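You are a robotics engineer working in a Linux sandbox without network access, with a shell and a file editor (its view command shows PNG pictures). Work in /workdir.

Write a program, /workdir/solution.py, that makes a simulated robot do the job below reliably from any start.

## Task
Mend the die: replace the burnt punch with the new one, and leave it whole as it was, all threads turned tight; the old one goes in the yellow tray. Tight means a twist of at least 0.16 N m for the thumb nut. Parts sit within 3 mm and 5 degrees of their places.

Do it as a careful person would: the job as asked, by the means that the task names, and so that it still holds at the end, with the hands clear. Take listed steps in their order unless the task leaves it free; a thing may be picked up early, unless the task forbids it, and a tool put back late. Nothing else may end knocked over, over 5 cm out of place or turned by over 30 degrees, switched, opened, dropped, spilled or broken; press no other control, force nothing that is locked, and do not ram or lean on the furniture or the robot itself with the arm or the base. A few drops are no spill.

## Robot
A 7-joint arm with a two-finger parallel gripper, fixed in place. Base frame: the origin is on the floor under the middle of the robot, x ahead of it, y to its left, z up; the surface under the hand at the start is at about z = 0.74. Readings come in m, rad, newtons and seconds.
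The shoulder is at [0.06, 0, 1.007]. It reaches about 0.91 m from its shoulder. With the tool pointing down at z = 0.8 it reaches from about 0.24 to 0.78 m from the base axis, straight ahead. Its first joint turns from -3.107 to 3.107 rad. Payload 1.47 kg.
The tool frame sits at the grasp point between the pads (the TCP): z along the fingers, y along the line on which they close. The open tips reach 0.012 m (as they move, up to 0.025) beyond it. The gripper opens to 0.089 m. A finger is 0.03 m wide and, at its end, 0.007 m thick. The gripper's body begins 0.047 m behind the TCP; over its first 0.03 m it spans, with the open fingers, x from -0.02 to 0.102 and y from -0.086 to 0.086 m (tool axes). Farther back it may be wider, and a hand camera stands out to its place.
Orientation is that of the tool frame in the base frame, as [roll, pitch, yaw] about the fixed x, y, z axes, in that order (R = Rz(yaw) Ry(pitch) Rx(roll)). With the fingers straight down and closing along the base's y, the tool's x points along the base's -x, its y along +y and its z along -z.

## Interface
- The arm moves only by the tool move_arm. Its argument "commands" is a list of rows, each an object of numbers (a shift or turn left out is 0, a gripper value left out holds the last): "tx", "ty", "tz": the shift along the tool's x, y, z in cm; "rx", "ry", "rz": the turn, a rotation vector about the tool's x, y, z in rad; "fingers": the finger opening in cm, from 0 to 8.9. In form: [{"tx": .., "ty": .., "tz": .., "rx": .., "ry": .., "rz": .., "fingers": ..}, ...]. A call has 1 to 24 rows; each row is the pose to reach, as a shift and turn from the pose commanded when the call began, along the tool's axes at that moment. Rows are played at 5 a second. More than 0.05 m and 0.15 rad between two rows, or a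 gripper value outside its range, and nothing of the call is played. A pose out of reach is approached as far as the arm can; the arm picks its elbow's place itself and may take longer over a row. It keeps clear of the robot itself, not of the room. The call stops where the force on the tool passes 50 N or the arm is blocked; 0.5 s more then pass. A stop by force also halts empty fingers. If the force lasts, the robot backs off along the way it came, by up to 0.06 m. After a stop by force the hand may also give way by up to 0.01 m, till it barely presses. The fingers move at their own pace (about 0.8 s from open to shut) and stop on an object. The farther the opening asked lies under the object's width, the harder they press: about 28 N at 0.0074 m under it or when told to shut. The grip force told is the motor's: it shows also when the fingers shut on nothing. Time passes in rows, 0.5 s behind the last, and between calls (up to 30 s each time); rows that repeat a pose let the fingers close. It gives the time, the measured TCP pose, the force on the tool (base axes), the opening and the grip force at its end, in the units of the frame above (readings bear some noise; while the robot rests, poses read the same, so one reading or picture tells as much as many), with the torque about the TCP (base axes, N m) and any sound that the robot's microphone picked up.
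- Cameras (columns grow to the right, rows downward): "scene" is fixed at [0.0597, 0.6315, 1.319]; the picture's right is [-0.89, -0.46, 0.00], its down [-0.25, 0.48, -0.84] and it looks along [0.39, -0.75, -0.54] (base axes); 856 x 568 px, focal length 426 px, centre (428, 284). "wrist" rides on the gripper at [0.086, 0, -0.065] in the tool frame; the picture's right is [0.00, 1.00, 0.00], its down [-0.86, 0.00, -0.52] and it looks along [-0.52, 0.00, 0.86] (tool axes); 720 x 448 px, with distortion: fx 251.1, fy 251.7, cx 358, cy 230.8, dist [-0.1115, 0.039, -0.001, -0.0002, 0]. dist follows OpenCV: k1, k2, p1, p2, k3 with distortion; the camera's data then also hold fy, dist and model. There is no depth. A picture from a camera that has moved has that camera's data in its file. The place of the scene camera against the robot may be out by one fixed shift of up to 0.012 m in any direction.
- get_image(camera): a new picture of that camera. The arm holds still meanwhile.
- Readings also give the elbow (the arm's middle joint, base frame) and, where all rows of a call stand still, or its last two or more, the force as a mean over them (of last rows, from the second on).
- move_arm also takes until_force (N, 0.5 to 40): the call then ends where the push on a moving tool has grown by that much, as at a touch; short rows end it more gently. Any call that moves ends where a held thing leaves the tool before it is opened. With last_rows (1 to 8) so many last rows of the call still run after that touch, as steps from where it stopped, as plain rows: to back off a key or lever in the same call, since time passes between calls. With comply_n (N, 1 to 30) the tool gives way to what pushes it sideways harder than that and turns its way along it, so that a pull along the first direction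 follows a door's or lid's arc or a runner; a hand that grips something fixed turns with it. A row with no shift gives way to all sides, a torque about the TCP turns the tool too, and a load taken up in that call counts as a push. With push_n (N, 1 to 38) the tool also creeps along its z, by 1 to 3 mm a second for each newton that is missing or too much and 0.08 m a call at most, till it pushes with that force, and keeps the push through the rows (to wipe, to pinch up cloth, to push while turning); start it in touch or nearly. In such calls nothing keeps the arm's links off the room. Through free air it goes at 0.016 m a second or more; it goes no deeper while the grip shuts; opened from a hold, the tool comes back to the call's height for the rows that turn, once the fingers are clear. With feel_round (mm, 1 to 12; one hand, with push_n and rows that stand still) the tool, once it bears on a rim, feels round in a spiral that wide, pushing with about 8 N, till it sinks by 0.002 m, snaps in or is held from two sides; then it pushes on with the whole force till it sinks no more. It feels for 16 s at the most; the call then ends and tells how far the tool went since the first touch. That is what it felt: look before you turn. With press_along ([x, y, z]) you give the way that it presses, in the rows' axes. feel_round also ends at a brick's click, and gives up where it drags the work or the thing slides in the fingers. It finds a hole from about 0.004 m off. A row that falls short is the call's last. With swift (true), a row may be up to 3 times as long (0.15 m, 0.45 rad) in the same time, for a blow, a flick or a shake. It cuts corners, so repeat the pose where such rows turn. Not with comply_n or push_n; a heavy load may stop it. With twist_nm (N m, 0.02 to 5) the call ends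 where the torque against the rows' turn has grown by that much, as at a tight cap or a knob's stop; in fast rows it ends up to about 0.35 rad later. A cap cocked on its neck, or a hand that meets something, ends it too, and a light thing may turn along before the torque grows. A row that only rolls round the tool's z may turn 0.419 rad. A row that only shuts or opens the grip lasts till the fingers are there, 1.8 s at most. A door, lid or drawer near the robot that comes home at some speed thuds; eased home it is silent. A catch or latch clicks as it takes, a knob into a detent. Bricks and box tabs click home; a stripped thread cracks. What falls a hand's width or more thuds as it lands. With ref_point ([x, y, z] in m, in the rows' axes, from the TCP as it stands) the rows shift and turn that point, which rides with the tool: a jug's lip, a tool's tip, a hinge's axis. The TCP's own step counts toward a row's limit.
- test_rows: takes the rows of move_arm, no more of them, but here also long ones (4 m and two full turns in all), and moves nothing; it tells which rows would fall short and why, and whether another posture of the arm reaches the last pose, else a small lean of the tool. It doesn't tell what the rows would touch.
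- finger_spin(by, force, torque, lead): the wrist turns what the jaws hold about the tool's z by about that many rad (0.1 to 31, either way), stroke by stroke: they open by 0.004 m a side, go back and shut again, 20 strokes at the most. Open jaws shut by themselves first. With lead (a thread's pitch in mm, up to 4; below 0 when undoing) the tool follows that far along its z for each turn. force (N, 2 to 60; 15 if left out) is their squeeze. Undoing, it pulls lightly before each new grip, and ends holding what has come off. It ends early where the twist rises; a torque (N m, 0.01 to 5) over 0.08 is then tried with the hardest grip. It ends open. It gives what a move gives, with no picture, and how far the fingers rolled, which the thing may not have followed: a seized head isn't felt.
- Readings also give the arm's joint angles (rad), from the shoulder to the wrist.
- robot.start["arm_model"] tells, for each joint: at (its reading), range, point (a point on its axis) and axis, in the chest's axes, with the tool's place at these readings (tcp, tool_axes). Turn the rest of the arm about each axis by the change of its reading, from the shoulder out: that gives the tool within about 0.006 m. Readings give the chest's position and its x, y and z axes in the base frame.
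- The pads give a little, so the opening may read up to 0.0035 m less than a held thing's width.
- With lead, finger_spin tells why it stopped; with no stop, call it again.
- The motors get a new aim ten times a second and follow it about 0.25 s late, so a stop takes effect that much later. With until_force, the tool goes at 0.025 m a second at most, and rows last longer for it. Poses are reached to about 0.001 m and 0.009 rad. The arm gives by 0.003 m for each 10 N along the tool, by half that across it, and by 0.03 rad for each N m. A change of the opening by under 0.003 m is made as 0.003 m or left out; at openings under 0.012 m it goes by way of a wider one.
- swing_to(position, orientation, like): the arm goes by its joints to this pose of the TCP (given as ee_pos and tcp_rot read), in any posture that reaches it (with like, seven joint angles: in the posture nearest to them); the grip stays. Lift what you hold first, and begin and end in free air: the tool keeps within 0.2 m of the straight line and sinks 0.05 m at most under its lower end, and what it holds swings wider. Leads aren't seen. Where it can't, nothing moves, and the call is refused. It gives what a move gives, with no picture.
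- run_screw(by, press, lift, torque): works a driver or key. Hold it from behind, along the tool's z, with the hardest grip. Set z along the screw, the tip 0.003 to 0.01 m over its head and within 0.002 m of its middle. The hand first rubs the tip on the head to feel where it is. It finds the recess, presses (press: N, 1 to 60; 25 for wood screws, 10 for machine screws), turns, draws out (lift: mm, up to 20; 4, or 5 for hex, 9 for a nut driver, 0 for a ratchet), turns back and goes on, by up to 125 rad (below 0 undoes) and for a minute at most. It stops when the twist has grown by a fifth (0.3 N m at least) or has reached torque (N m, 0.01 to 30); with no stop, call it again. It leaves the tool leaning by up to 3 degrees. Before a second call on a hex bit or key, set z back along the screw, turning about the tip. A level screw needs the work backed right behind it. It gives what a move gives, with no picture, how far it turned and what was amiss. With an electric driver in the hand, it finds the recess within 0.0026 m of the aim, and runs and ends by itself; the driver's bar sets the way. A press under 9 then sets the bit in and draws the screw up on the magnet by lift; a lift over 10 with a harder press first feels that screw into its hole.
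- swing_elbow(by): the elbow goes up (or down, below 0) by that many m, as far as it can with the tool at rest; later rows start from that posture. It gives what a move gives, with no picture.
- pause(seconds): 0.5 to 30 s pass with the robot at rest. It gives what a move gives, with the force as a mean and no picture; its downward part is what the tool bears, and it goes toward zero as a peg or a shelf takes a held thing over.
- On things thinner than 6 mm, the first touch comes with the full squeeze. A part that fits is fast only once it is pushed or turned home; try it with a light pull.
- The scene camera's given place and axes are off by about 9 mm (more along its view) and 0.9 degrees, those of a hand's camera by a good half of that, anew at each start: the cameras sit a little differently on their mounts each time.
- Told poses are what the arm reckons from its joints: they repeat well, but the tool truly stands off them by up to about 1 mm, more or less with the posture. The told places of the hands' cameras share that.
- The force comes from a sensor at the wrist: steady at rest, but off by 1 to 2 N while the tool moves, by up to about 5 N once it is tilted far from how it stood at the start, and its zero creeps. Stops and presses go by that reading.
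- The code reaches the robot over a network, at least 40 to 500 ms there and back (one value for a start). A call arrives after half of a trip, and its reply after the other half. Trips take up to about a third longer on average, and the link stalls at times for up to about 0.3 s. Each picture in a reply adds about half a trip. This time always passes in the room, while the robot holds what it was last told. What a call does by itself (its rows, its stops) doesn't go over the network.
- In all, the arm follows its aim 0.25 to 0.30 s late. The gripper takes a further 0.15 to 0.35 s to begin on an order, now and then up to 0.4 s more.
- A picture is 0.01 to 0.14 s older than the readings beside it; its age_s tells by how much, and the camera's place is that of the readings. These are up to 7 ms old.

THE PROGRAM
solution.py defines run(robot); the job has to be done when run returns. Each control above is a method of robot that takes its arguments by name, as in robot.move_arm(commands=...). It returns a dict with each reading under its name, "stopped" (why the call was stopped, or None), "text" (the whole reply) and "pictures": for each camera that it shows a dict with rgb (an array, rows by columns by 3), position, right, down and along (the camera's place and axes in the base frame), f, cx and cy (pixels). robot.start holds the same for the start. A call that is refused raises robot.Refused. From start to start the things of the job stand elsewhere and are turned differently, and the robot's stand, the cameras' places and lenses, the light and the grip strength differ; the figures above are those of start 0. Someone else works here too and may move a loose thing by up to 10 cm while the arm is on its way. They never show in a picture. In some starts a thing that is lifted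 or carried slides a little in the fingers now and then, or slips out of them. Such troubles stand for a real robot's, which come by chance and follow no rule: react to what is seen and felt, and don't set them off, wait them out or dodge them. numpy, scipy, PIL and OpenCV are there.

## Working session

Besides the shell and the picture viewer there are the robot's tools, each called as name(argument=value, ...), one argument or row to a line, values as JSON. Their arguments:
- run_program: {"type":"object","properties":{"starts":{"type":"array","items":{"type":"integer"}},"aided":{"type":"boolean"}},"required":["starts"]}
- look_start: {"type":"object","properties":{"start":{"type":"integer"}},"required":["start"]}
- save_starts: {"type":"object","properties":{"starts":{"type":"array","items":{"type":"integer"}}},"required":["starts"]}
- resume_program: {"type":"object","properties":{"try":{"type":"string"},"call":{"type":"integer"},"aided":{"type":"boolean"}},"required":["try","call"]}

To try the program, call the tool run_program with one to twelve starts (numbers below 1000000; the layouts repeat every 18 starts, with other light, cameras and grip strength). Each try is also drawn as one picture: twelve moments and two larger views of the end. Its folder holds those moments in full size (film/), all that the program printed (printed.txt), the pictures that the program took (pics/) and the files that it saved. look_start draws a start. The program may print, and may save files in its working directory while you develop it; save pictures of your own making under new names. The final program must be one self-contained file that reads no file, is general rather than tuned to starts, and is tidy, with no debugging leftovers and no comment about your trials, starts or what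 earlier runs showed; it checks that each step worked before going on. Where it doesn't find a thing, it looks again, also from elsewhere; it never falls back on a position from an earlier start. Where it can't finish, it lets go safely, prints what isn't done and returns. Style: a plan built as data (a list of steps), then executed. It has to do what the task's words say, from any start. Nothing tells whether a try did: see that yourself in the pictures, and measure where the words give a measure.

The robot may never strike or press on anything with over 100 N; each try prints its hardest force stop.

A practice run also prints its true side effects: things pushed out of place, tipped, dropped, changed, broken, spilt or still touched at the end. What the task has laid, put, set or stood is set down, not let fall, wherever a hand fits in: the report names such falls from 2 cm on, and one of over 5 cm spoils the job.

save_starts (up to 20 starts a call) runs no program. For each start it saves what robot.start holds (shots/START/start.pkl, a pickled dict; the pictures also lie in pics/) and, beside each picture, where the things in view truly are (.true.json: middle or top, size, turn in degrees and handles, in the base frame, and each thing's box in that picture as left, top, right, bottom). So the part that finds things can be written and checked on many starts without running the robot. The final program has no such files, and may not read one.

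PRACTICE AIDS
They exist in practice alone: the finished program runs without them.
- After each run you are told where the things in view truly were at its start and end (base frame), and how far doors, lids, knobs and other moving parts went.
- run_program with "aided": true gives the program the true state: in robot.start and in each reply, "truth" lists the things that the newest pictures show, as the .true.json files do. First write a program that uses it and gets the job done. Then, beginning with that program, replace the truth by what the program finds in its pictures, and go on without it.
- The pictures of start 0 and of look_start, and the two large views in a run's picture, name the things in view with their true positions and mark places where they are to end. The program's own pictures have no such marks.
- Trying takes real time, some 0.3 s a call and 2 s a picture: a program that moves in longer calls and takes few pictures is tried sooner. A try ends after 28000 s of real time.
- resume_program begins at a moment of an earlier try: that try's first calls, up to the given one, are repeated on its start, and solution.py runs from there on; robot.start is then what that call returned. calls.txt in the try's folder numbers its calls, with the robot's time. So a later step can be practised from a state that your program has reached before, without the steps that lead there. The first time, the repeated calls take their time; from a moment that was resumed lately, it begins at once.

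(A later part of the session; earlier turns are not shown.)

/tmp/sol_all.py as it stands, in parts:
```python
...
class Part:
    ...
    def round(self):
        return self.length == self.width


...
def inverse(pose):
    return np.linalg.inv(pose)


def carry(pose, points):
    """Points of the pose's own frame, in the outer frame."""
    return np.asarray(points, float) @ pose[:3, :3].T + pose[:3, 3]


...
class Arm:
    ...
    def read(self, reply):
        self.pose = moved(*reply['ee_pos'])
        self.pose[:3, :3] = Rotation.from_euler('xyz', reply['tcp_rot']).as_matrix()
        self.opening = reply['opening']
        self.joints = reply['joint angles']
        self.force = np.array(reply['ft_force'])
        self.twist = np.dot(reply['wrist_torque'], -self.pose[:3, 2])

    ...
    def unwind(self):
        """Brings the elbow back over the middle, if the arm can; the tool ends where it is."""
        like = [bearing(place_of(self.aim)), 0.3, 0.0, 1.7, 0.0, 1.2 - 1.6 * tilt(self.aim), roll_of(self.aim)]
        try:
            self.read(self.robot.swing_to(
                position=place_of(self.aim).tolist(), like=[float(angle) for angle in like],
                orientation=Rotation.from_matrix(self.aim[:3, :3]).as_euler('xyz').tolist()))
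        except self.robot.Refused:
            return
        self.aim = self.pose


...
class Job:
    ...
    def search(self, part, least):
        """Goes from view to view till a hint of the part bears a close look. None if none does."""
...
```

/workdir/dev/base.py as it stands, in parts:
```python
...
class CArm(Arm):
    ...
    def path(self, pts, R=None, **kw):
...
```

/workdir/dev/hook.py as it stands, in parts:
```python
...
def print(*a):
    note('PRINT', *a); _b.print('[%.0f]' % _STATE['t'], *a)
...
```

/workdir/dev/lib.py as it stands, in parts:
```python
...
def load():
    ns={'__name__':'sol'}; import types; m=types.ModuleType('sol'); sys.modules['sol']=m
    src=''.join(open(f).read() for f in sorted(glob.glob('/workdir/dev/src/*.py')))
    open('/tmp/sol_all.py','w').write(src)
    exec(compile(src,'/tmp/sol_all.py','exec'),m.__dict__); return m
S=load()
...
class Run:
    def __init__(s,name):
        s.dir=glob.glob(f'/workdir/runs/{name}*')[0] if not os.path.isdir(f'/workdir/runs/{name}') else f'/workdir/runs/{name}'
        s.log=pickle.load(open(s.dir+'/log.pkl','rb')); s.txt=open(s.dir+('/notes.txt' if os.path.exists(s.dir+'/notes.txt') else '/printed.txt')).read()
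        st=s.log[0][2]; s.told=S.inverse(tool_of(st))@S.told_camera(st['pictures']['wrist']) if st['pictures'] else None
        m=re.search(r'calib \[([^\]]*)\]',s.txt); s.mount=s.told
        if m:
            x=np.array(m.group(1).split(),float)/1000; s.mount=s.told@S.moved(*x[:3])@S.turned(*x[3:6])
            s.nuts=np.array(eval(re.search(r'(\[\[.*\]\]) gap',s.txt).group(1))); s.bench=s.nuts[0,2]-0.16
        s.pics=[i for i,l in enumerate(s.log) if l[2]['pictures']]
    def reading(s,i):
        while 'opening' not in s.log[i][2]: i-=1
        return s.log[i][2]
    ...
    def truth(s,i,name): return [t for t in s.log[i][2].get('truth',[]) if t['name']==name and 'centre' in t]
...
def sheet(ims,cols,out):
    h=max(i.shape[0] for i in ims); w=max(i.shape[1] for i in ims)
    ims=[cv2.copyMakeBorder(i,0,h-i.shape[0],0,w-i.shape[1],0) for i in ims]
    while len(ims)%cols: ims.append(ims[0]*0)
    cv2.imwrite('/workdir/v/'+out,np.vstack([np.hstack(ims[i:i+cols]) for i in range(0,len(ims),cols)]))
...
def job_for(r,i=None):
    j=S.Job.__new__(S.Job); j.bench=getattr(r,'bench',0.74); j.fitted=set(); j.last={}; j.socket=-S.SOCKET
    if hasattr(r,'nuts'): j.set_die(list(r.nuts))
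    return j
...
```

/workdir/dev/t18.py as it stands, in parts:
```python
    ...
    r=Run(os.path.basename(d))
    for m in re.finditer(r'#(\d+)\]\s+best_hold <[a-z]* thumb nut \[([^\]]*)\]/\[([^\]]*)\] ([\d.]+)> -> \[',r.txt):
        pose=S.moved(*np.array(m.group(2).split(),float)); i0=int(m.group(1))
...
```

```bash
cd /workdir; cp -r dev/src dev/old/src_v5; cat dev/src/*.py > solution.py; python -m py_compile solution.py; grep -n "DROPPED" runs/027_start15/notes.txt; awk 'NR>=1' runs/027_start15/notes.txt | sed -n '/DROPPED/,$p' | grep -v "sight.*-> \[\]" | cut -c1-220 | head -90
```

```text
52:[ 324 #143] DROPPED left thumb nut die frame [0.17  0.21  0.205] opening 0.0
[ 324 #143] DROPPED left thumb nut die frame [0.17  0.21  0.205] opening 0.0
[ 324 #143] PRINT take off the left thumb nut: the left thumb nut slipped out of the fingers
[ 328 #145]       TRUE ['thumb nut [ 0.394  0.148 -0.731] tilt 180']
[ 333 #147]    sight left thumb nut -> [<thumb nut(side) [ 0.6778 -0.1235  0.7403]/[  0.   0. 112.] 0.98>, <thumb nut(side) [ 0.6708 -0.1305  0.7403]/[  0.   0. 136.] 0.86>] 
[ 355 #161]    sight left thumb nut -> [<thumb nut(side) [ 0.4081 -0.5013  0.7403]/[  0.   0. 124.] 1.09>, <thumb nut(side) [ 0.4011 -0.5083  0.7403]/[ 0.  0. 32.] 0.90>] 
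[ 370 #167]    sight left thumb nut -> [<left thumb nut [ 0.7784 -0.1086  0.7403]/[0. 0. 0.] 1.63>, <thumb nut(side) [ 0.8012 -0.0766  0.7403]/[ 0.  0. 40.] 0.90>] 
[ 396 #182]    sight left thumb nut -> [<thumb nut(side) [ 0.4078 -0.5174  0.7403]/[  0.   0. 148.] 0.98>, <thumb nut(side) [ 0.4148 -0.5069  0.7403]/[  0.   0. 148.] 0.93>] 
[ 407 #188]    unwind -> None [ 0.07  0.19 -0.08  1.67  0.01  1.28 -0.01]
[ 422 #198]    sight left thumb nut -> [<thumb nut(side) [ 0.4052 -0.4883  0.7403]/[ 0.  0. 72.] 1.11>, <thumb nut(side) [ 0.3982 -0.4953  0.7403]/[ 0.  0. 80.] 0.94>] 
[ 439 #208]    sight left thumb nut -> [<thumb nut(side) [ 0.7813 -0.07    0.7403]/[  0.   0. 100.] 0.82>] 
[ 450 #214]    sight left thumb nut -> [<thumb nut(side) [ 0.6633 -0.0465  0.7403]/[ 0.  0. 68.] 0.65>, <thumb nut(side) [ 0.6663 -0.033   0.7403]/[ 0.  0. 80.] 0.58>] 
[ 461 #220]    sight left thumb nut -> [<left thumb nut [ 0.6769 -0.1303  0.7403]/[0. 0. 0.] 1.53>, <thumb nut(side) [ 0.6743 -0.127   0.7403]/[  0.   0. 112.] 0.97>] 
[ 473 #226]    sight left thumb nut -> [<left thumb nut [ 0.4096 -0.5019  0.7403]/[0. 0. 0.] 1.56>, <left thumb nut [ 0.626  -0.5397  0.7403]/[0. 0. 0.] 1.49>] 
[ 489 #234]    unwind -> None [-0.86  0.16 -0.12  1.71  0.02  1.27 -0.02]
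[ 496 #238]    sight left thumb nut -> [<left thumb nut [ 0.7767 -0.1116  0.7403]/[0. 0. 0.] 1.65>, <left thumb nut [ 0.7142 -0.1328  0.7403]/[0. 0. 0.] 1.56>] 
[ 522 #255]    sight left thumb nut -> [<thumb nut(side) [ 0.7827 -0.0861  0.7403]/[  0.   0. 100.] 0.80>, <thumb nut(side) [ 0.7932 -0.0906  0.7403]/[ 0.  0. 28.] 0.78>] 
[ 522 #255]    locate_hub -> <thumb nut(side) [ 0.7827 -0.0861  0.7403]/[  0.   0. -80.] 0.80> 
[ 522 #255]    find left thumb nut -> <thumb nut(side) [ 0.7827 -0.0861  0.7403]/[  0.   0. -80.] 0.80> 
[ 530 #259]    sight left thumb nut -> [<thumb nut(side) [ 0.7932 -0.0896  0.7403]/[ 0.  0. 24.] 0.74>, <thumb nut(side) [ 0.7827 -0.0861  0.7403]/[  0.   0. 108.] 0.71>] 
[ 542 #265]    sight left thumb nut -> [<thumb nut(side) [ 0.4081 -0.5013  0.7403]/[  0.   0. 124.] 1.08>, <thumb nut(side) [ 0.4011 -0.5083  0.7403]/[ 0.  0. 32.] 0.90>] 
[ 557 #271]    sight left thumb nut -> [<left thumb nut [ 0.7302 -0.1288  0.7403]/[0. 0. 0.] 1.64>, <thumb nut(side) [ 0.7557 -0.1956  0.7403]/[  0.   0. 112.] 0.91>] 
[ 587 #290]    sight left thumb nut -> [<thumb nut(side) [ 0.4113 -0.5174  0.7403]/[  0.   0. 148.] 1.03>, <thumb nut(side) [ 0.4148 -0.5069  0.7403]/[  0.   0. 148.] 0.95>] 
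[ 604 #300]    sight left thumb nut -> [<thumb nut(side) [ 0.4052 -0.4883  0.7403]/[ 0.  0. 72.] 1.10>, <thumb nut(side) [ 0.3982 -0.4953  0.7403]/[ 0.  0. 68.] 0.97>] 
[ 621 #310]    sight left thumb nut -> [<thumb nut(side) [ 0.7813 -0.07    0.7403]/[  0.   0. 100.] 0.82>, <thumb nut(side) [ 0.6728 -0.112   0.7403]/[  0.   0. 112.] 0.79>] 
[ 637 #320]    sight left thumb nut -> [<thumb nut(side) [ 0.6912 -0.0516  0.7403]/[  0.   0. 124.] 0.70>, <thumb nut(side) [ 0.6597 -0.1401  0.7403]/[0. 0. 4.] 0.68>] 
[ 653 #330]    sight left thumb nut -> [<thumb nut(side) [ 0.7932 -0.0896  0.7403]/[ 0.  0. 24.] 0.70>] 
[ 665 #336]    sight left thumb nut -> [<left thumb nut [ 0.4092 -0.5019  0.7403]/[0. 0. 0.] 1.54>, <left thumb nut [ 0.6259 -0.5395  0.7403]/[0. 0. 0.] 1.52>] 
[ 684 #346]    sight left thumb nut -> [<left thumb nut [ 0.7522 -0.1194  0.7403]/[0. 0. 0.] 1.74>, <left thumb nut [ 0.7795 -0.1088  0.7403]/[0. 0. 0.] 1.62>] 
[ 695 #351]    sight left thumb nut -> [<thumb nut(side) [ 0.79   -0.0893  0.7403]/[ 0.  0. 40.] 0.80>, <thumb nut(side) [ 0.7795 -0.0863  0.7403]/[  0.   0. 100.] 0.77>] 
[ 695 #351]    locate_hub -> <thumb nut(side) [ 0.79   -0.0893  0.7403]/[   0.    0. -140.] 0.80> 
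[ 695 #351]    find left thumb nut -> <thumb nut(side) [ 0.79   -0.0893  0.7403]/[   0.    0. -140.] 0.80> 
[ 695 #351]    best_hold <thumb nut(side) [ 0.79   -0.0893  0.7403]/[   0.    0. -140.] 0.80> -> None 
[ 695 #351]    best_hold <thumb nut(side) [ 0.79   -0.0893  0.7403]/[   0.    0. -140.] 0.80> -> None 
[ 714 #358]    drag <thumb nut(side) [ 0.79   -0.0893  0.7403]/[   0.    0. -140.] 0.80> -> None 
[ 730 #365]    sight left thumb nut -> [<thumb nut(side) [ 0.4081 -0.5013  0.7403]/[  0.   0. 124.] 1.08>, <thumb nut(side) [ 0.4011 -0.5083  0.7403]/[ 0.  0. 32.] 0.90>] 
[ 744 #371]    sight left thumb nut -> [<thumb nut(side) [ 0.7277 -0.2096  0.7403]/[  0.   0. 100.] 0.94>, <thumb nut(side) [ 0.8537 -0.1466  0.7403]/[ 0.  0. 16.] 0.89>] 
[ 765 #382]    sight left thumb nut -> [<thumb nut(side) [ 0.4113 -0.5139  0.7403]/[  0.   0. 140.] 1.02>, <thumb nut(side) [ 0.4183 -0.5069  0.7403]/[  0.   0. 148.] 0.93>] 
[ 782 #392]    sight left thumb nut -> [<thumb nut(side) [ 0.4017 -0.4918  0.7403]/[ 0.  0. 72.] 1.11>, <thumb nut(side) [ 0.4087 -0.4848  0.7403]/[ 0.  0. 68.] 0.91>] 
[ 799 #402]    sight left thumb nut -> [<thumb nut(side) [ 0.8023 -0.0665  0.7403]/[  0.   0. 104.] 0.83>, <thumb nut(side) [ 0.6938 -0.1085  0.7403]/[  0.   0. 112.] 0.82>] 
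[ 814 #412]    sight left thumb nut -> [<thumb nut(side) [ 0.6925 -0.0503  0.7403]/[  0.   0. 152.] 0.68>] 
[ 825 #418]    sight left thumb nut -> [<left thumb nut [ 0.7036 -0.123   0.7403]/[0. 0. 0.] 1.47>, <thumb nut(side) [ 0.8075 -0.0788  0.7403]/[ 0.  0. 80.] 0.68>] 
[ 842 #428]    sight left thumb nut -> [<left thumb nut [ 0.4071 -0.4989  0.7403]/[0. 0. 0.] 1.52>, <left thumb nut [ 0.6262 -0.5397  0.7403]/[0. 0. 0.] 1.50>] 
[ 862 #438]    sight left thumb nut -> [<left thumb nut [ 0.7512 -0.1242  0.7403]/[0. 0. 0.] 1.72>, <left thumb nut [ 0.724  -0.2004  0.7403]/[0. 0. 0.] 1.61>] 
[ 872 #443]    sight left thumb nut -> [<thumb nut(side) [ 0.803  -0.0818  0.7403]/[  0.   0. 100.] 0.80>, <thumb nut(side) [ 0.812  -0.0863  0.7403]/[ 0.  0. 36.] 0.79>] 
[ 872 #443]    locate_hub -> <thumb nut(side) [ 0.803  -0.0818  0.7403]/[  0.   0. -80.] 0.80> 
[ 872 #443]    find left thumb nut -> <thumb nut(side) [ 0.803  -0.0818  0.7403]/[  0.   0. -80.] 0.80> 
[ 872 #443]    best_hold <thumb nut(side) [ 0.803  -0.0818  0.7403]/[  0.   0. -80.] 0.80> -> None 
[ 872 #443]    best_hold <thumb nut(side) [ 0.803  -0.0818  0.7403]/[  0.   0. -80.] 0.80> -> None 
[ 893 #450]    drag <thumb nut(side) [ 0.803  -0.0818  0.7403]/[  0.   0. -80.] 0.80> -> None 
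[ 908 #457]    sight left thumb nut -> [<thumb nut(side) [ 0.4081 -0.5013  0.7403]/[  0.   0. 108.] 1.09>, <thumb nut(side) [ 0.4011 -0.5083  0.7403]/[ 0.  0. 32.] 0.88>] 
[ 928 #465]    sight left thumb nut -> [<thumb nut(side) [ 0.4113 -0.5174  0.7403]/[  0.   0. 148.] 1.03>, <thumb nut(side) [ 0.4148 -0.5069  0.7403]/[  0.   0. 148.] 0.94>] 
[ 945 #475]    sight left thumb nut -> [<thumb nut(side) [ 0.4052 -0.4883  0.7403]/[ 0.  0. 72.] 1.11>, <thumb nut(side) [ 0.3982 -0.4953  0.7403]/[ 0.  0. 68.] 0.95>] 
[ 962 #485]    sight left thumb nut -> [<left thumb nut [ 0.8362 -0.0799  0.7403]/[0. 0. 0.] 1.61>, <thumb nut(side) [ 0.7393 -0.1505  0.7403]/[ 0.  0. 32.] 0.89>] 
[ 993 #503]    sight left thumb nut -> [<left thumb nut [ 0.4095 -0.5021  0.7403]/[0. 0. 0.] 1.56>, <left thumb nut [ 0.626  -0.5395  0.7403]/[0. 0. 0.] 1.48>] 
[1012 #513]    sight left thumb nut -> [<left thumb nut [ 0.822  -0.0587  0.7403]/[0. 0. 0.] 1.57>] 
[1022 #518]    sight left thumb nut -> [<thumb nut(side) [ 0.8235 -0.0362  0.7403]/[  0.   0. 100.] 0.80>, <thumb nut(side) [ 0.834  -0.0407  0.7403]/[ 0.  0. 28.] 0.79>] 
[1022 #518]    locate_hub -> <thumb nut(side) [ 0.8235 -0.0362  0.7403]/[  0.   0. -80.] 0.80> 
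[1022 #518]    find left thumb nut -> <thumb nut(side) [ 0.8235 -0.0362  0.7403]/[  0.   0. -80.] 0.80> 
[1022 #518]    best_hold <thumb nut(side) [ 0.8235 -0.0362  0.7403]/[  0.   0. -80.] 0.80> -> None 
[1022 #518]    best_hold <thumb nut(side) [ 0.8235 -0.0362  0.7403]/[  0.   0. -80.] 0.80> -> None 
[1048 #526]    drag <thumb nut(side) [ 0.8235 -0.0362  0.7403]/[  0.   0. -80.] 0.80> -> None 
[1056 #530]    sight left thumb nut -> [<left thumb nut [ 0.6982 -0.0681  0.7403]/[0. 0. 0.] 1.65>, <left thumb nut [ 0.8233 -0.0088  0.7403]/[0. 0. 0.] 1.64>] 
[1072 #540]    sight left thumb nut -> [<thumb nut(side) [ 0.7185 -0.0712  0.7403]/[  0.   0. 100.] 0.80>] 
[1083 #546]    sight left thumb nut -> [<thumb nut(side) [ 0.4081 -0.5013  0.7403]/[  0.   0. 124.] 1.10>, <thumb nut(side) [ 0.4011 -0.5083  0.7403]/[ 0.  0. 32.] 0.89>] 
[1097 #552]    sight left thumb nut -> [<left thumb nut [ 0.836  -0.0223  0.7403]/[0. 0. 0.] 1.67>, <left thumb nut [0.7614 0.0082 0.7403]/[0. 0. 0.] 1.60>] 
[1122 #567]    sight left thumb nut -> [<thumb nut(side) [ 0.4113 -0.5139  0.7403]/[  0.   0. 140.] 1.01>, <thumb nut(side) [ 0.4043 -0.5209  0.7403]/[  0.   0. 152.] 0.89>] 
[1140 #577]    sight left thumb nut -> [<thumb nut(side) [ 0.4052 -0.4883  0.7403]/[ 0.  0. 72.] 1.12>, <thumb nut(side) [ 0.3947 -0.4883  0.7403]/[  0.   0. 156.] 0.93>] 
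[1156 #587]    sight left thumb nut -> [<thumb nut(side) [ 0.7218 -0.042   0.7403]/[ 0.  0. 12.] 0.90>, <thumb nut(side) [ 0.8233 -0.0385  0.7403]/[  0.   0. 112.] 0.83>] 
[1172 #597]    sight left thumb nut -> [<left thumb nut [ 0.6987 -0.0681  0.7403]/[0. 0. 0.] 1.62>, <left thumb nut [ 0.8225 -0.0063  0.7403]/[0. 0. 0.] 1.57>] 
[1179 #601]    sight left thumb nut -> [<thumb nut(side) [0.836  0.0072 0.7403]/[  0.   0. 100.] 0.86>, <thumb nut(side) [ 0.8075 -0.0033  0.7403]/[  0.   0. 112.] 0.85>] 
[1179 #601]    locate_hub -> <thumb nut(side) [0.836  0.0072 0.7403]/[  0.   0. 100.] 0.86> 
[1179 #601]    find left thumb nut -> <thumb nut(side) [0.836  0.0072 0.7403]/[  0.   0. 100.] 0.86> 
[1179 #601]    best_hold <thumb nut(side) [0.836  0.0072 0.7403]/[  0.   0. 100.] 0.86> -> None 
[1179 #601]    best_hold <thumb nut(side) [0.836  0.0072 0.7403]/[  0.   0. 100.] 0.86> -> None 
[1194 #606] PRINT take off the left thumb nut: the arm was stopped on its way
[1202 #610]    sight left thumb nut -> [<left thumb nut [ 0.8359 -0.0171  0.7403]/[0. 0. 0.] 1.68>, <thumb nut(side) [ 0.7595 -0.0228  0.7403]/[  0.   0. 112.] 0.73>] 
[1210 #614]    sight left thumb nut -> [<thumb nut(side) [0.8344 0.0054 0.7403]/[  0.   0. 108.] 0.92>] 
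[1210 #614]    locate_hub -> <thumb nut(side) [0.8344 0.0054 0.7403]/[  0.   0. -72.] 0.92> 
[1210 #614]    find left thumb nut -> <thumb nut(side) [0.8344 0.0054 0.7403]/[  0.   0. -72.] 0.92> 
[1212 #616]    sight left thumb nut -> [<thumb nut(side) [ 0.7609 -0.0231  0.7403]/[  0.   0. 112.] 0.78>, <thumb nut(side) [ 0.8449 -0.0186  0.7403]/[ 0.  0. 28.] 0.75>] 
[1219 #620]    sight left thumb nut -> [<thumb nut(side) [0.8359 0.0054 0.7403]/[  0.   0. 104.] 0.98>] 
[1219 #620]    locate_hub -> <thumb nut(side) [0.8359 0.0054 0.7403]/[  0.   0. -76.] 0.98> 
[1219 #620]    find left thumb nut -> <thumb nut(side) [0.8359 0.0054 0.7403]/[  0.   0. -76.] 0.98> 
[1219 #620]    best_hold <thumb nut(side) [0.8359 0.0054 0.7403]/[  0.   0. -76.] 0.98> -> None 
[1219 #620]    best_hold <thumb nut(side) [0.8359 0.0054 0.7403]/[  0.   0. -76.] 0.98> -> None 
[1234 #625] PRINT take off the left thumb nut: the arm was stopped on its way
[1243 #629]    sight left thumb nut -> [<thumb nut(side) [ 0.7549 -0.0261  0.7403]/[  0.   0. 112.] 0.80>, <thumb nut(side) [ 0.7639 -0.0216  0.7403]/[  0.   0. 112.] 0.71>] 
[1251 #633]    sight left thumb nut -> [<thumb nut(side) [0.8374 0.0054 0.7403]/[  0.   0. 108.] 1.04>] 
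[1251 #633]    locate_hub -> <thumb nut(side) [0.8374 0.0054 0.7403]/[  0.   0. -72.] 1.04> 
[1251 #633]    find left thumb nut -> <thumb nut(side) [0.8374 0.0054 0.7403]/[  0.   0. -72.] 1.04> 
```

run_program(
  starts=[0],
)

```text
start 0: the program ran to its end; ended at 1974 s after 978 calls; force stops 0; side effects: worn tray tipped; picture: runs/028_start0/film.png
truly, at the start (base frame, m): flange pilot middle [0.601, -0.262, 0.775], turned -135.0 degrees; punch plate middle [0.601, -0.262, 0.832], turned -135.0 degrees; black backing bar middle [0.601, -0.262, 0.862], turned -135.0 degrees; blue top plate middle [0.601, -0.262, 0.874], turned -135.0 degrees; silver punch middle [0.634, -0.229, 0.828], turned -135.0 degrees; new punch middle [0.488, -0.432, 0.769], turned 18.0 degrees; die anvil middle [0.634, -0.229, 0.771], turned -135.0 degrees; die spring middle [0.663, -0.2, 0.797], turned -135.0 degrees; die anvil middle [0.568, -0.294, 0.771], turned -135.0 degrees; die spring middle [0.539, -0.324, 0.797], turned -135.0 degrees; thumb nut middle [0.663, -0.2, 0.891], turned -135.0 degrees; thumb nut middle [0.539, -0.324, 0.891], turned -135.0 degrees; burnt punch middle [0.568, -0.294, 0.828], turned -135.0 degrees; tape measure middle [0.304, -0.276, 0.773], turned -136.0 degrees; green solenoid valve middle [0.258, -0.506, 0.765], turned -133.0 degrees; blue solenoid valve middle [0.208, -0.555, 0.765], turned -138.0 degrees
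truly, at the end (base frame, m): flange pilot middle [0.601, -0.262, 0.775], turned -135.0 degrees; punch plate middle [0.601, -0.262, 0.832], turned -135.0 degrees; black backing bar middle [0.601, -0.262, 0.862], turned -135.0 degrees; blue top plate middle [0.602, -0.262, 0.874], turned -135.0 degrees; silver punch middle [0.634, -0.229, 0.828], turned -135.0 degrees; new punch middle [0.569, -0.295, 0.828], turned -26.0 degrees; die spring middle [0.663, -0.2, 0.797], turned -135.0 degrees; die anvil middle [0.568, -0.294, 0.771], turned -135.0 degrees; die spring middle [0.539, -0.324, 0.797], turned -135.0 degrees; thumb nut middle [0.663, -0.2, 0.891], turned -146.0 degrees; thumb nut middle [0.622, -0.21, 0.785], turned -8.0 degrees; burnt punch middle [0.811, -0.122, 0.751], turned 26.0 degrees; yellow tray top [0.853, -0.143, 0.79], turned -155.0 degrees; yellow tray middle [0.847, -0.131, 0.79], turned -155.0 degrees
take off the backing bar: the backing bar slipped out of the fingers
start the right thumb nut: the right thumb nut slipped out of the fingers
start the right thumb nut: the right thumb nut was not found
start the right thumb nut: the right thumb nut was not found
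start the right thumb nut: the right thumb nut was not found
start the right thumb nut: the arm was stopped on its way
start the right thumb nut: the arm was stopped on its way
start the right thumb nut: the arm was stopped on its way
start the right thumb nut: the arm was stopped on its way
Not done: start the right thumb nut; turn the right thumb nut tight; see that the burnt punch is still in the tray.
```

View /workdir/runs/028_start0/film.png

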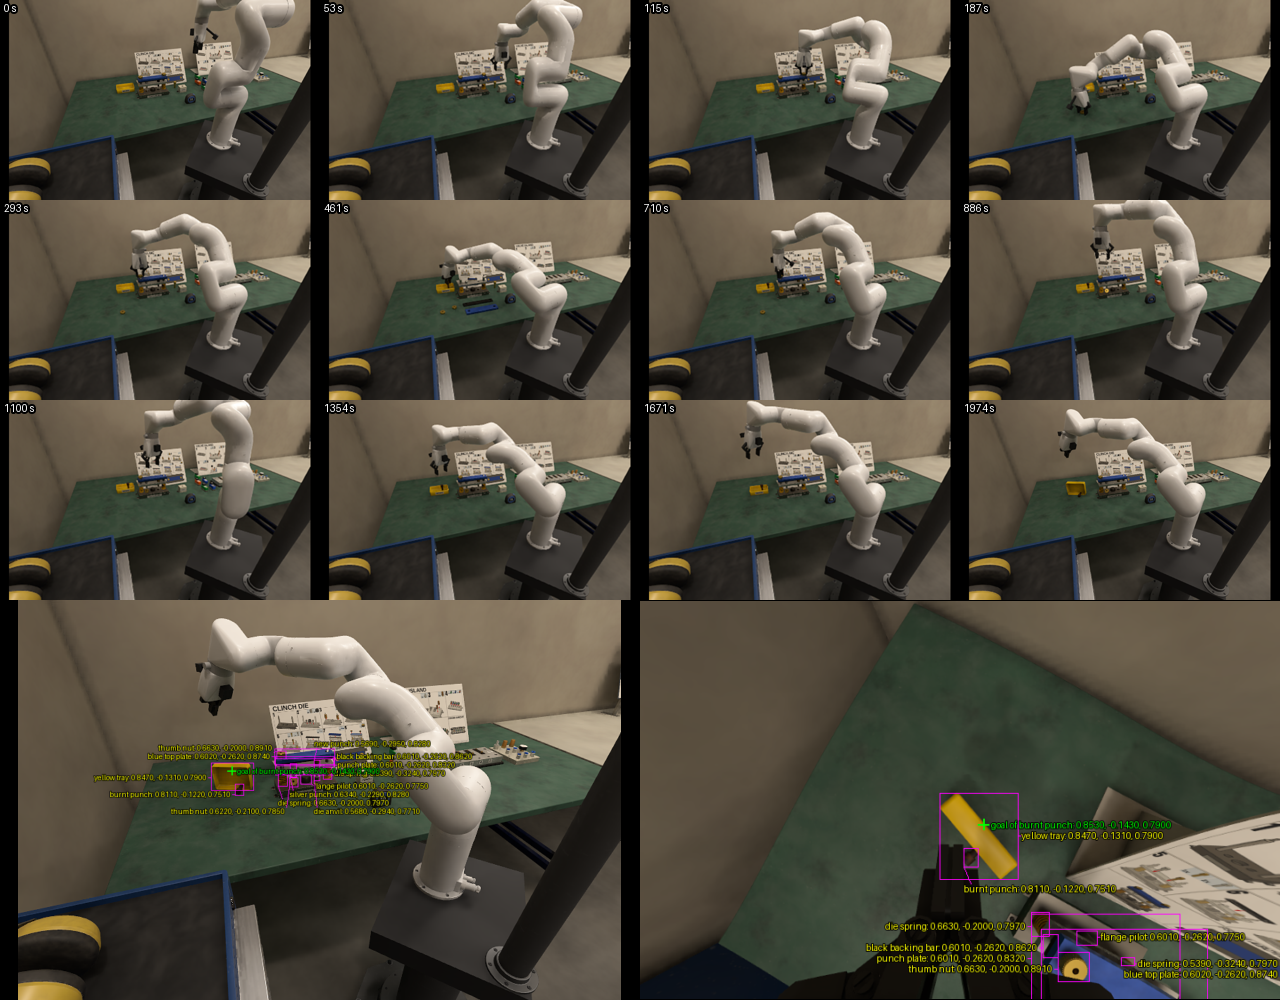

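```bash
cd /workdir; ls runs/028_start0/pics | head -100 | tr '\n' ' '; echo; sed -n 1,5p runs/028_start0/calls.txt; wc -l runs/028_start0/calls.txt; grep -n -i "stop\|slip\|left the" runs/028_start0/calls.txt | head -30
```

```text
000_scene.json 000_scene.png 000_wrist.json 000_wrist.png 004_wrist.json 004_wrist.png 013_wrist.json 013_wrist.png 017_wrist.json 017_wrist.png 019_wrist.json 019_wrist.png 022_wrist.json 022_wrist.png 024_wrist.json 024_wrist.png 027_wrist.json 027_wrist.png 030_wrist.json 030_wrist.png 034_wrist.json 034_wrist.png 037_wrist.json 037_wrist.png 039_wrist.json 039_wrist.png 043_wrist.json 043_wrist.png 047_wrist.json 047_wrist.png 049_wrist.json 049_wrist.png 1000_wrist.json 1000_wrist.png 1002_wrist.json 1002_wrist.png 1007_wrist.json 1007_wrist.png 1009_wrist.json 1009_wrist.png 1011_wrist.json 1011_wrist.png 1013_wrist.json 1013_wrist.png 1015_wrist.json 1015_wrist.png 1017_wrist.json 1017_wrist.png 1019_wrist.json 1019_wrist.png 1022_wrist.json 1022_wrist.png 1025_wrist.json 1025_wrist.png 1027_wrist.json 1027_wrist.png 1029_wrist.json 1029_wrist.png 1035_wrist.json 1035_wrist.png 1037_wrist.json 1037_wrist.png 1039_wrist.json 1039_wrist.png 1041_wrist.json 1041_wrist.png 119_wrist.json 119_wrist.png 181_wrist.json 181_wrist.png 200_wrist.json 200_wrist.png 214_wrist.json 214_wrist.png 216_wrist.json 216_wrist.png 220_wrist.json 220_wrist.png 223_wrist.json 223_wrist.png 237_wrist.json 237_wrist.png 239_wrist.json 239_wrist.png 241_wrist.json 241_wrist.png 255_wrist.json 255_wrist.png 263_wrist.json 263_wrist.png 265_wrist.json 265_wrist.png 267_wrist.json 267_wrist.png 269_wrist.json 269_wrist.png 273_wrist.json 273_wrist.png 276_wrist.json 276_wrist.png 
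1 6.2 s move_arm
2 8.1 s move_arm
3 8.2 s get_image
4 12.9 s move_arm
5 14.7 s move_arm
978 runs/028_start0/calls.txt
```

```bash
cd /workdir; ls runs/028_start0/film; awk '$2>740 && $2<900' runs/028_start0/calls.txt | tr '\n' ';'; echo; ls runs/028_start0/pics | grep png | sort -n | awk -F_ '$1>400 && $1<520' | tr '\n' ' '
```

```text
00_0s.png
01_53s.png
02_115s.png
03_187s.png
04_293s.png
05_461s.png
06_710s.png
07_886s.png
08_1100s.png
09_1354s.png
10_1671s.png
11_1974s.png
336 741.4 s move_arm;337 743.1 s move_arm;338 747.9 s move_arm;339 749.4 s move_arm;340 752.6 s move_arm;341 754.1 s move_arm;342 758.2 s move_arm;343 759.4 s move_arm;344 762.7 s move_arm;345 764.4 s move_arm;346 769.2 s move_arm;347 770.7 s move_arm;348 774.0 s move_arm;349 775.6 s move_arm;350 779.3 s move_arm;351 780.6 s move_arm;352 783.8 s move_arm;353 785.5 s move_arm;354 791.5 s move_arm;355 793.1 s move_arm;356 795.5 s move_arm;357 797.2 s move_arm;358 803.7 s move_arm;359 805.1 s move_arm;360 807.6 s move_arm;361 809.3 s move_arm;362 812.2 s move_arm;363 813.6 s move_arm;364 815.3 s move_arm;365 816.8 s move_arm;366 818.2 s move_arm;367 819.7 s move_arm;368 821.4 s move_arm;369 822.6 s move_arm;370 824.7 s move_arm;371 826.0 s move_arm;372 828.8 s move_arm;373 830.0 s move_arm;374 832.5 s move_arm;375 832.6 s get_image;376 837.7 s move_arm;377 837.8 s get_image;378 843.3 s move_arm;379 845.0 s move_arm;380 851.3 s move_arm;381 851.4 s get_image;382 852.8 s move_arm;383 855.5 s move_arm;384 855.5 s get_image;385 857.7 s move_arm;386 859.2 s move_arm;387 861.2 s move_arm;388 865.4 s move_arm;389 868.3 s move_arm;390 868.4 s get_image;391 873.4 s move_arm;392 873.6 s get_image;393 878.7 s move_arm;394 878.8 s get_image;395 885.7 s move_arm;396 888.4 s move_arm;397 888.5 s get_image;398 895.2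 s move_arm;399 895.3 s get_image;400 897.4 s move_arm;401 897.5 s get_image;
425_wrist.png 428_wrist.png 432_wrist.png 435_wrist.png 441_wrist.png 443_wrist.png 445_wrist.png 449_wrist.png 451_wrist.png 453_wrist.png 455_wrist.png 457_wrist.png 459_wrist.png 461_wrist.png 463_wrist.png 465_wrist.png 467_wrist.png 469_wrist.png 471_wrist.png 473_wrist.png 476_wrist.png 478_wrist.png 480_wrist.png 482_wrist.png 484_wrist.png 486_wrist.png 488_wrist.png 490_wrist.png 492_wrist.png 494_wrist.png 496_wrist.png 498_wrist.png 500_wrist.png 503_wrist.png 505_wrist.png 507_wrist.png 509_wrist.png 511_wrist.png 513_wrist.png 515_wrist.png 517_wrist.png 519_wrist.png 
```

```bash
cd /workdir; grep -n "DROPPED" runs/027_start2/notes.txt; sed -n '/DROPPED/,$p' runs/027_start2/notes.txt| grep -v "sight.*-> \[\]" | cut -c1-220 | head -12; grep -h "TRUE" runs/027_start2/notes.txt | head
```

```text
31:[ 197 #86] DROPPED right thumb nut die frame [0.166 0.168 0.205] opening 0.0
62:[ 397 #169] DROPPED left thumb nut die frame [0.112 0.048 0.205] opening 0.0
[ 197 #86] DROPPED right thumb nut die frame [0.166 0.168 0.205] opening 0.0
[ 197 #86] PRINT take off the right thumb nut: the right thumb nut slipped out of the fingers
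[ 202 #88]    sight right thumb nut -> [<right thumb nut [0.4668 0.3714 0.7407]/[0. 0. 0.] 2.20>, <thumb nut(side) [0.4632 0.3735 0.7407]/[  0.   0. 172.] 0.96>] 
[ 207 #90]    sight right thumb nut -> [<right thumb nut [0.4669 0.3714 0.7407]/[0. 0. 0.] 2.20>, <thumb nut(side) [0.4698 0.3699 0.7407]/[  0.   0. 152.] 0.99>] 
[ 216 #93]    locate_hub -> <right thumb nut [0.4669 0.3714 0.7407]/[0. 0. 0.] 2.20> 
[ 216 #93]    find right thumb nut -> <right thumb nut [0.4669 0.3714 0.7407]/[0. 0. 0.] 2.20> 
[ 220 #96]    sight right thumb nut -> [<right thumb nut [0.467  0.3713 0.7407]/[0. 0. 0.] 2.20>, <thumb nut(side) [0.4699 0.3714 0.7407]/[  0.   0. 152.] 1.00>] 
[ 225 #98]    sight right thumb nut -> [<right thumb nut [0.467  0.3713 0.7407]/[0. 0. 0.] 2.20>, <thumb nut(side) [0.4625 0.3683 0.7407]/[ 0.  0. 28.] 0.94>] 
[ 234 #101]    locate_hub -> <right thumb nut [0.467  0.3713 0.7407]/[0. 0. 0.] 2.20> 
[ 234 #101]    find right thumb nut -> <right thumb nut [0.467  0.3713 0.7407]/[0. 0. 0.] 2.20> 
[ 234 #101]    best_hold <right thumb nut [0.467  0.3713 0.7407]/[0. 0. 0.] 2.20> -> [0.467  0.3713 0.7677]/[ 180.    0. -105.] 
[ 270 #115]    bring -> [0.4004 0.4703 0.7678]/[180.    0.1 -31.8] [-0.0001  0.      0.0271]/[180.    0.1   0. ]
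[ 407 #174]       TRUE ['thumb nut [0.082 0.032 0.044] tilt 90']
```

```bash
cd /workdir/dev; cat > t19.py <<'E'
from lib import *
d='/workdir/runs/028_start0/pics/'
fs=sorted([int(f.split('_')[0]) for f in os.listdir(d) if f.endswith('wrist.png')])
print([f for f in fs if 370<f<450])
ims=[]
for n in [f for f in fs if 385<f<445][:12]:
    j=json.load(open(d+'%03d_wrist.json'%n)); im=cv2.imread(d+'%03d_wrist.png'%n); im=cv2.resize(im,None,fx=.7,fy=.7,interpolation=cv2.INTER_AREA)
    cv2.putText(im,'%d %s'%(n,np.round(j['position'],3)),(3,16),0,0.5,(0,255,255),1); ims.append(im)
print(j.keys())
sheet(ims,3,'p.png')
E
python t19.py
```

```text
[425, 428, 432, 435, 441, 443, 445, 449]
dict_keys(['position', 'right', 'down', 'along', 'f', 'cx', 'cy', 'fy', 'dist', 'model', 'age_s'])
```

View /workdir/v/p.png

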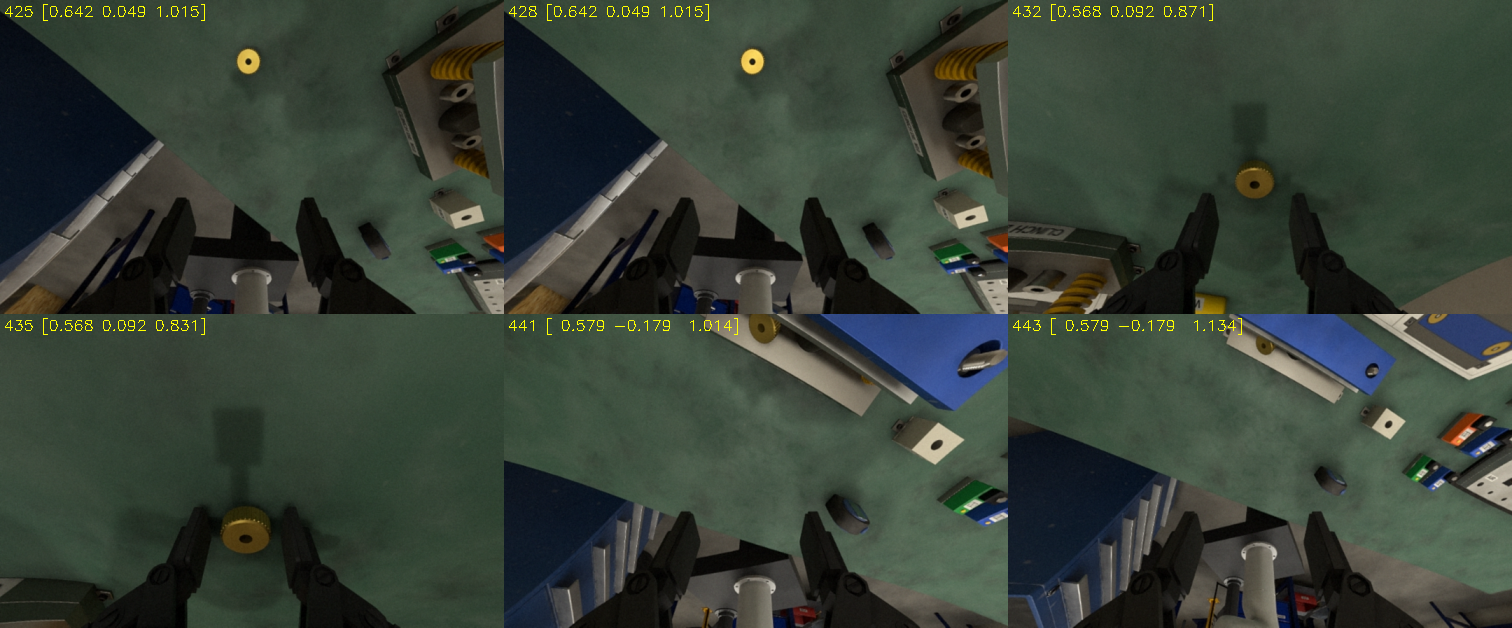

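```bash
cd /workdir/dev; cat > t20.py <<'E'
from lib import *
import re
for d in sorted(glob.glob('/workdir/runs/0*')):
    f=d+'/notes.txt' if os.path.exists(d+'/notes.txt') else d+'/printed.txt'
    if not os.path.exists(d+'/log.pkl'): continue
    txt=open(f).read()
    L=txt.split('\n')
    hits=[(i,l) for i,l in enumerate(L) if 'nut slipped' in l]
    if not hits: continue
    try: r=Run(os.path.basename(d))
    except Exception as e: print(d,e); continue
    if not hasattr(r,'nuts'): continue
    j=job_for(r); D=S.inverse(j.die)
    for i,l in hits:
        m=re.search(r'#(\d+)\]',l)
        if not m: print(d,l); continue
        n=int(m.group(1))-1; delib=any('DROPPED' in x for x in L[max(0,i-3):i])
        k=r.reading(n); p=S.carry(D,k['ee_pos'])
        # nuts truth afterwards
        seen=None
        for q in range(n+1,min(n+40,len(r.log))):
            ts=[t for t in r.truth(q,'thumb nut')] if r.log[q][0]=='get_image' else []
            ts=[(S.carry(D,t['centre']),t.get('tilt')) for t in ts]
            ts=[t for t in ts if not (abs(abs(t[0][0])-0.088)<0.003 and abs(t[0][1])<0.003 and abs(t[0][2]-0.151)<0.002)]
            if ts: seen=sorted(ts,key=lambda t:np.linalg.norm(t[0][:2]-p[:2]))[0]; break
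        print(os.path.basename(d),'DELIB' if delib else 'natural',re.sub(r'.*PRINT ','',l)[:24],np.round(p,3),'->',seen and (np.round(seen[0],3).tolist(),seen[1]), seen and round(np.linalg.norm(seen[0][:2]-p[:2]),3))
E
python t20.py
```

```text
017_start29 natural take off the left thumb  [0.088 0.001 0.206] -> ([0.088, -0.0, 0.158], 0) 0.001
018_start15 natural take off the right thumb [-0.088 -0.     0.205] -> ([-0.088, 0.0, 0.158], 0) 0.0
018_start15 natural take off the left thumb  [0.25  0.205 0.087] -> ([0.25, 0.204, 0.009], 0) 0.001
018_start22 natural start the left thumb nut [0.171 0.159 0.046] -> ([0.172, 0.161, 0.008], 0) 0.002
018_start31 natural start the right thumb nu [0.128 0.2   0.205] -> ([0.146, 0.219, 0.008], 0) 0.025
019_start1 natural take off the right thumb [0.135 0.207 0.205] -> ([0.074, 0.15, 0.009], 0) 0.083
019_start1 DELIB take off the left thumb  [0.12  0.066 0.205] -> ([0.105, 0.091, 0.009], 0) 0.029
019_start2 DELIB take off the left thumb  [0.17  0.165 0.054] -> ([0.171, 0.24, 0.008], 0) 0.075
019_start3 DELIB take off the left thumb  [0.088 0.    0.205] -> ([0.089, 0.001, 0.158], 0) 0.002
019_start3 DELIB start the right thumb nu [-0.069  0.018  0.205] -> ([-0.004, 0.204, 0.009], 180) 0.197
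019_start4 DELIB take off the left thumb  [0.17  0.16  0.205] -> ([0.171, 0.238, 0.01], 0) 0.078
019_start6 natural take off the left thumb  [0.2   0.161 0.134] -> ([0.201, 0.157, 0.008], 0) 0.004
019_start6 DELIB take off the left thumb  [0.201 0.158 0.042] -> ([0.2, 0.158, 0.008], 0) 0.001
019_start8 natural take off the left thumb  [0.088 0.    0.205] -> ([0.089, -0.001, 0.158], 0) 0.001
020_start0 natural take off the right thumb [-0.087  0.     0.205] -> ([-0.087, -0.0, 0.158], 0) 0.0
020_start0 natural start the right thumb nu [-0.003  0.002  0.213] -> ([0.009, 0.005, 0.157], 90) 0.013
020_start0 natural start the right thumb nu [0.24  0.185 0.205] -> ([0.23, 0.19, 0.009], 180) 0.011
020_start0 natural start the right thumb nu [0.058 0.067 0.224] -> ([-0.631, -0.42, -0.724], 90) 0.843
020_start8 natural start the right thumb nu [0.252 0.173 0.16 ] -> ([0.229, 0.204, 0.009], 180) 0.039
020_start8 natural start the right thumb nu [0.251 0.17  0.149] -> ([0.185, 0.251, 0.009], 180) 0.104
021_start15 natural start the right thumb nu [-0.001  0.001  0.203] -> ([0.002, 0.007, 0.157], 90) 0.006
021_start8 natural flip: the right thumb nu [0.22  0.157 0.205] -> ([0.239, 0.161, 0.009], 0) 0.019
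024_start5 natural take off the right thumb [0.249 0.17  0.082] -> ([0.249, 0.169, 0.008], 0) 0.0
025_start10 natural take off the left thumb  [0.17  0.16  0.106] -> ([0.171, 0.16, 0.009], 0) 0.001
026_start0 DELIB start the left thumb nut [0.161 0.143 0.205] -> ([0.241, 0.19, 0.009], 0) 0.093
026_start0 DELIB start the right thumb nu [0.043 0.076 0.205] -> ([0.079, 0.112, 0.009], 0) 0.05
026_start11 DELIB take off the left thumb  [0.159 0.17  0.054] -> ([0.159, 0.17, 0.008], 0) 0.001
026_start11 DELIB start the right thumb nu [0.22  0.204 0.205] -> ([0.219, 0.206, 0.008], 0) 0.002
026_start6 DELIB take off the right thumb [0.183 0.136 0.204] -> ([0.153, 0.006, 0.009], 0) 0.134
026_start8 DELIB take off the right thumb [0.051 0.071 0.205] -> None None
027_start1 DELIB take off the right thumb [-0.088 -0.     0.205] -> ([-0.088, 0.0, 0.158], 0) 0.001
027_start1 DELIB start the left thumb nut [0.171 0.165 0.191] -> ([0.17, 0.165, 0.009], 0) 0.001
027_start1 natural start the left thumb nut [0.171 0.165 0.046] -> ([0.171, 0.163, 0.009], 0) 0.001
027_start1 DELIB start the right thumb nu [0.24  0.195 0.204] -> ([0.071, 0.106, 0.009], 0) 0.192
027_start15 DELIB take off the left thumb  [0.17  0.21  0.205] -> ([0.26, 0.199, 0.009], 0) 0.091
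027_start16 DELIB take off the left thumb  [0.158 0.137 0.205] -> ([0.251, 0.136, 0.009], 180) 0.093
027_start2 DELIB take off the right thumb [0.166 0.168 0.205] -> ([0.131, 0.143, 0.008], 0) 0.043
027_start2 DELIB take off the left thumb  [0.112 0.048 0.205] -> ([0.082, 0.032, 0.044], 90) 0.034
027_start4 DELIB take off the left thumb  [0.149 0.12  0.205] -> ([0.135, 0.087, 0.01], 0) 0.036
027_start4 natural start the right thumb nu [0.155 0.121 0.205] -> ([0.178, 0.13, 0.01], 0) 0.025
027_start4 natural start the right thumb nu [0.178 0.132 0.159] -> ([0.2, 0.178, 0.01], 180) 0.051
027_start6 DELIB take off the right thumb [0.048 0.068 0.205] -> ([0.063, 0.302, 0.009], 180) 0.234
027_start6 DELIB take off the left thumb  [0.176 0.197 0.205] -> ([0.25, 0.17, 0.009], 0) 0.079
027_start6 DELIB start the right thumb nu [0.251 0.17  0.042] -> ([0.252, 0.168, 0.009], 0) 0.003
```

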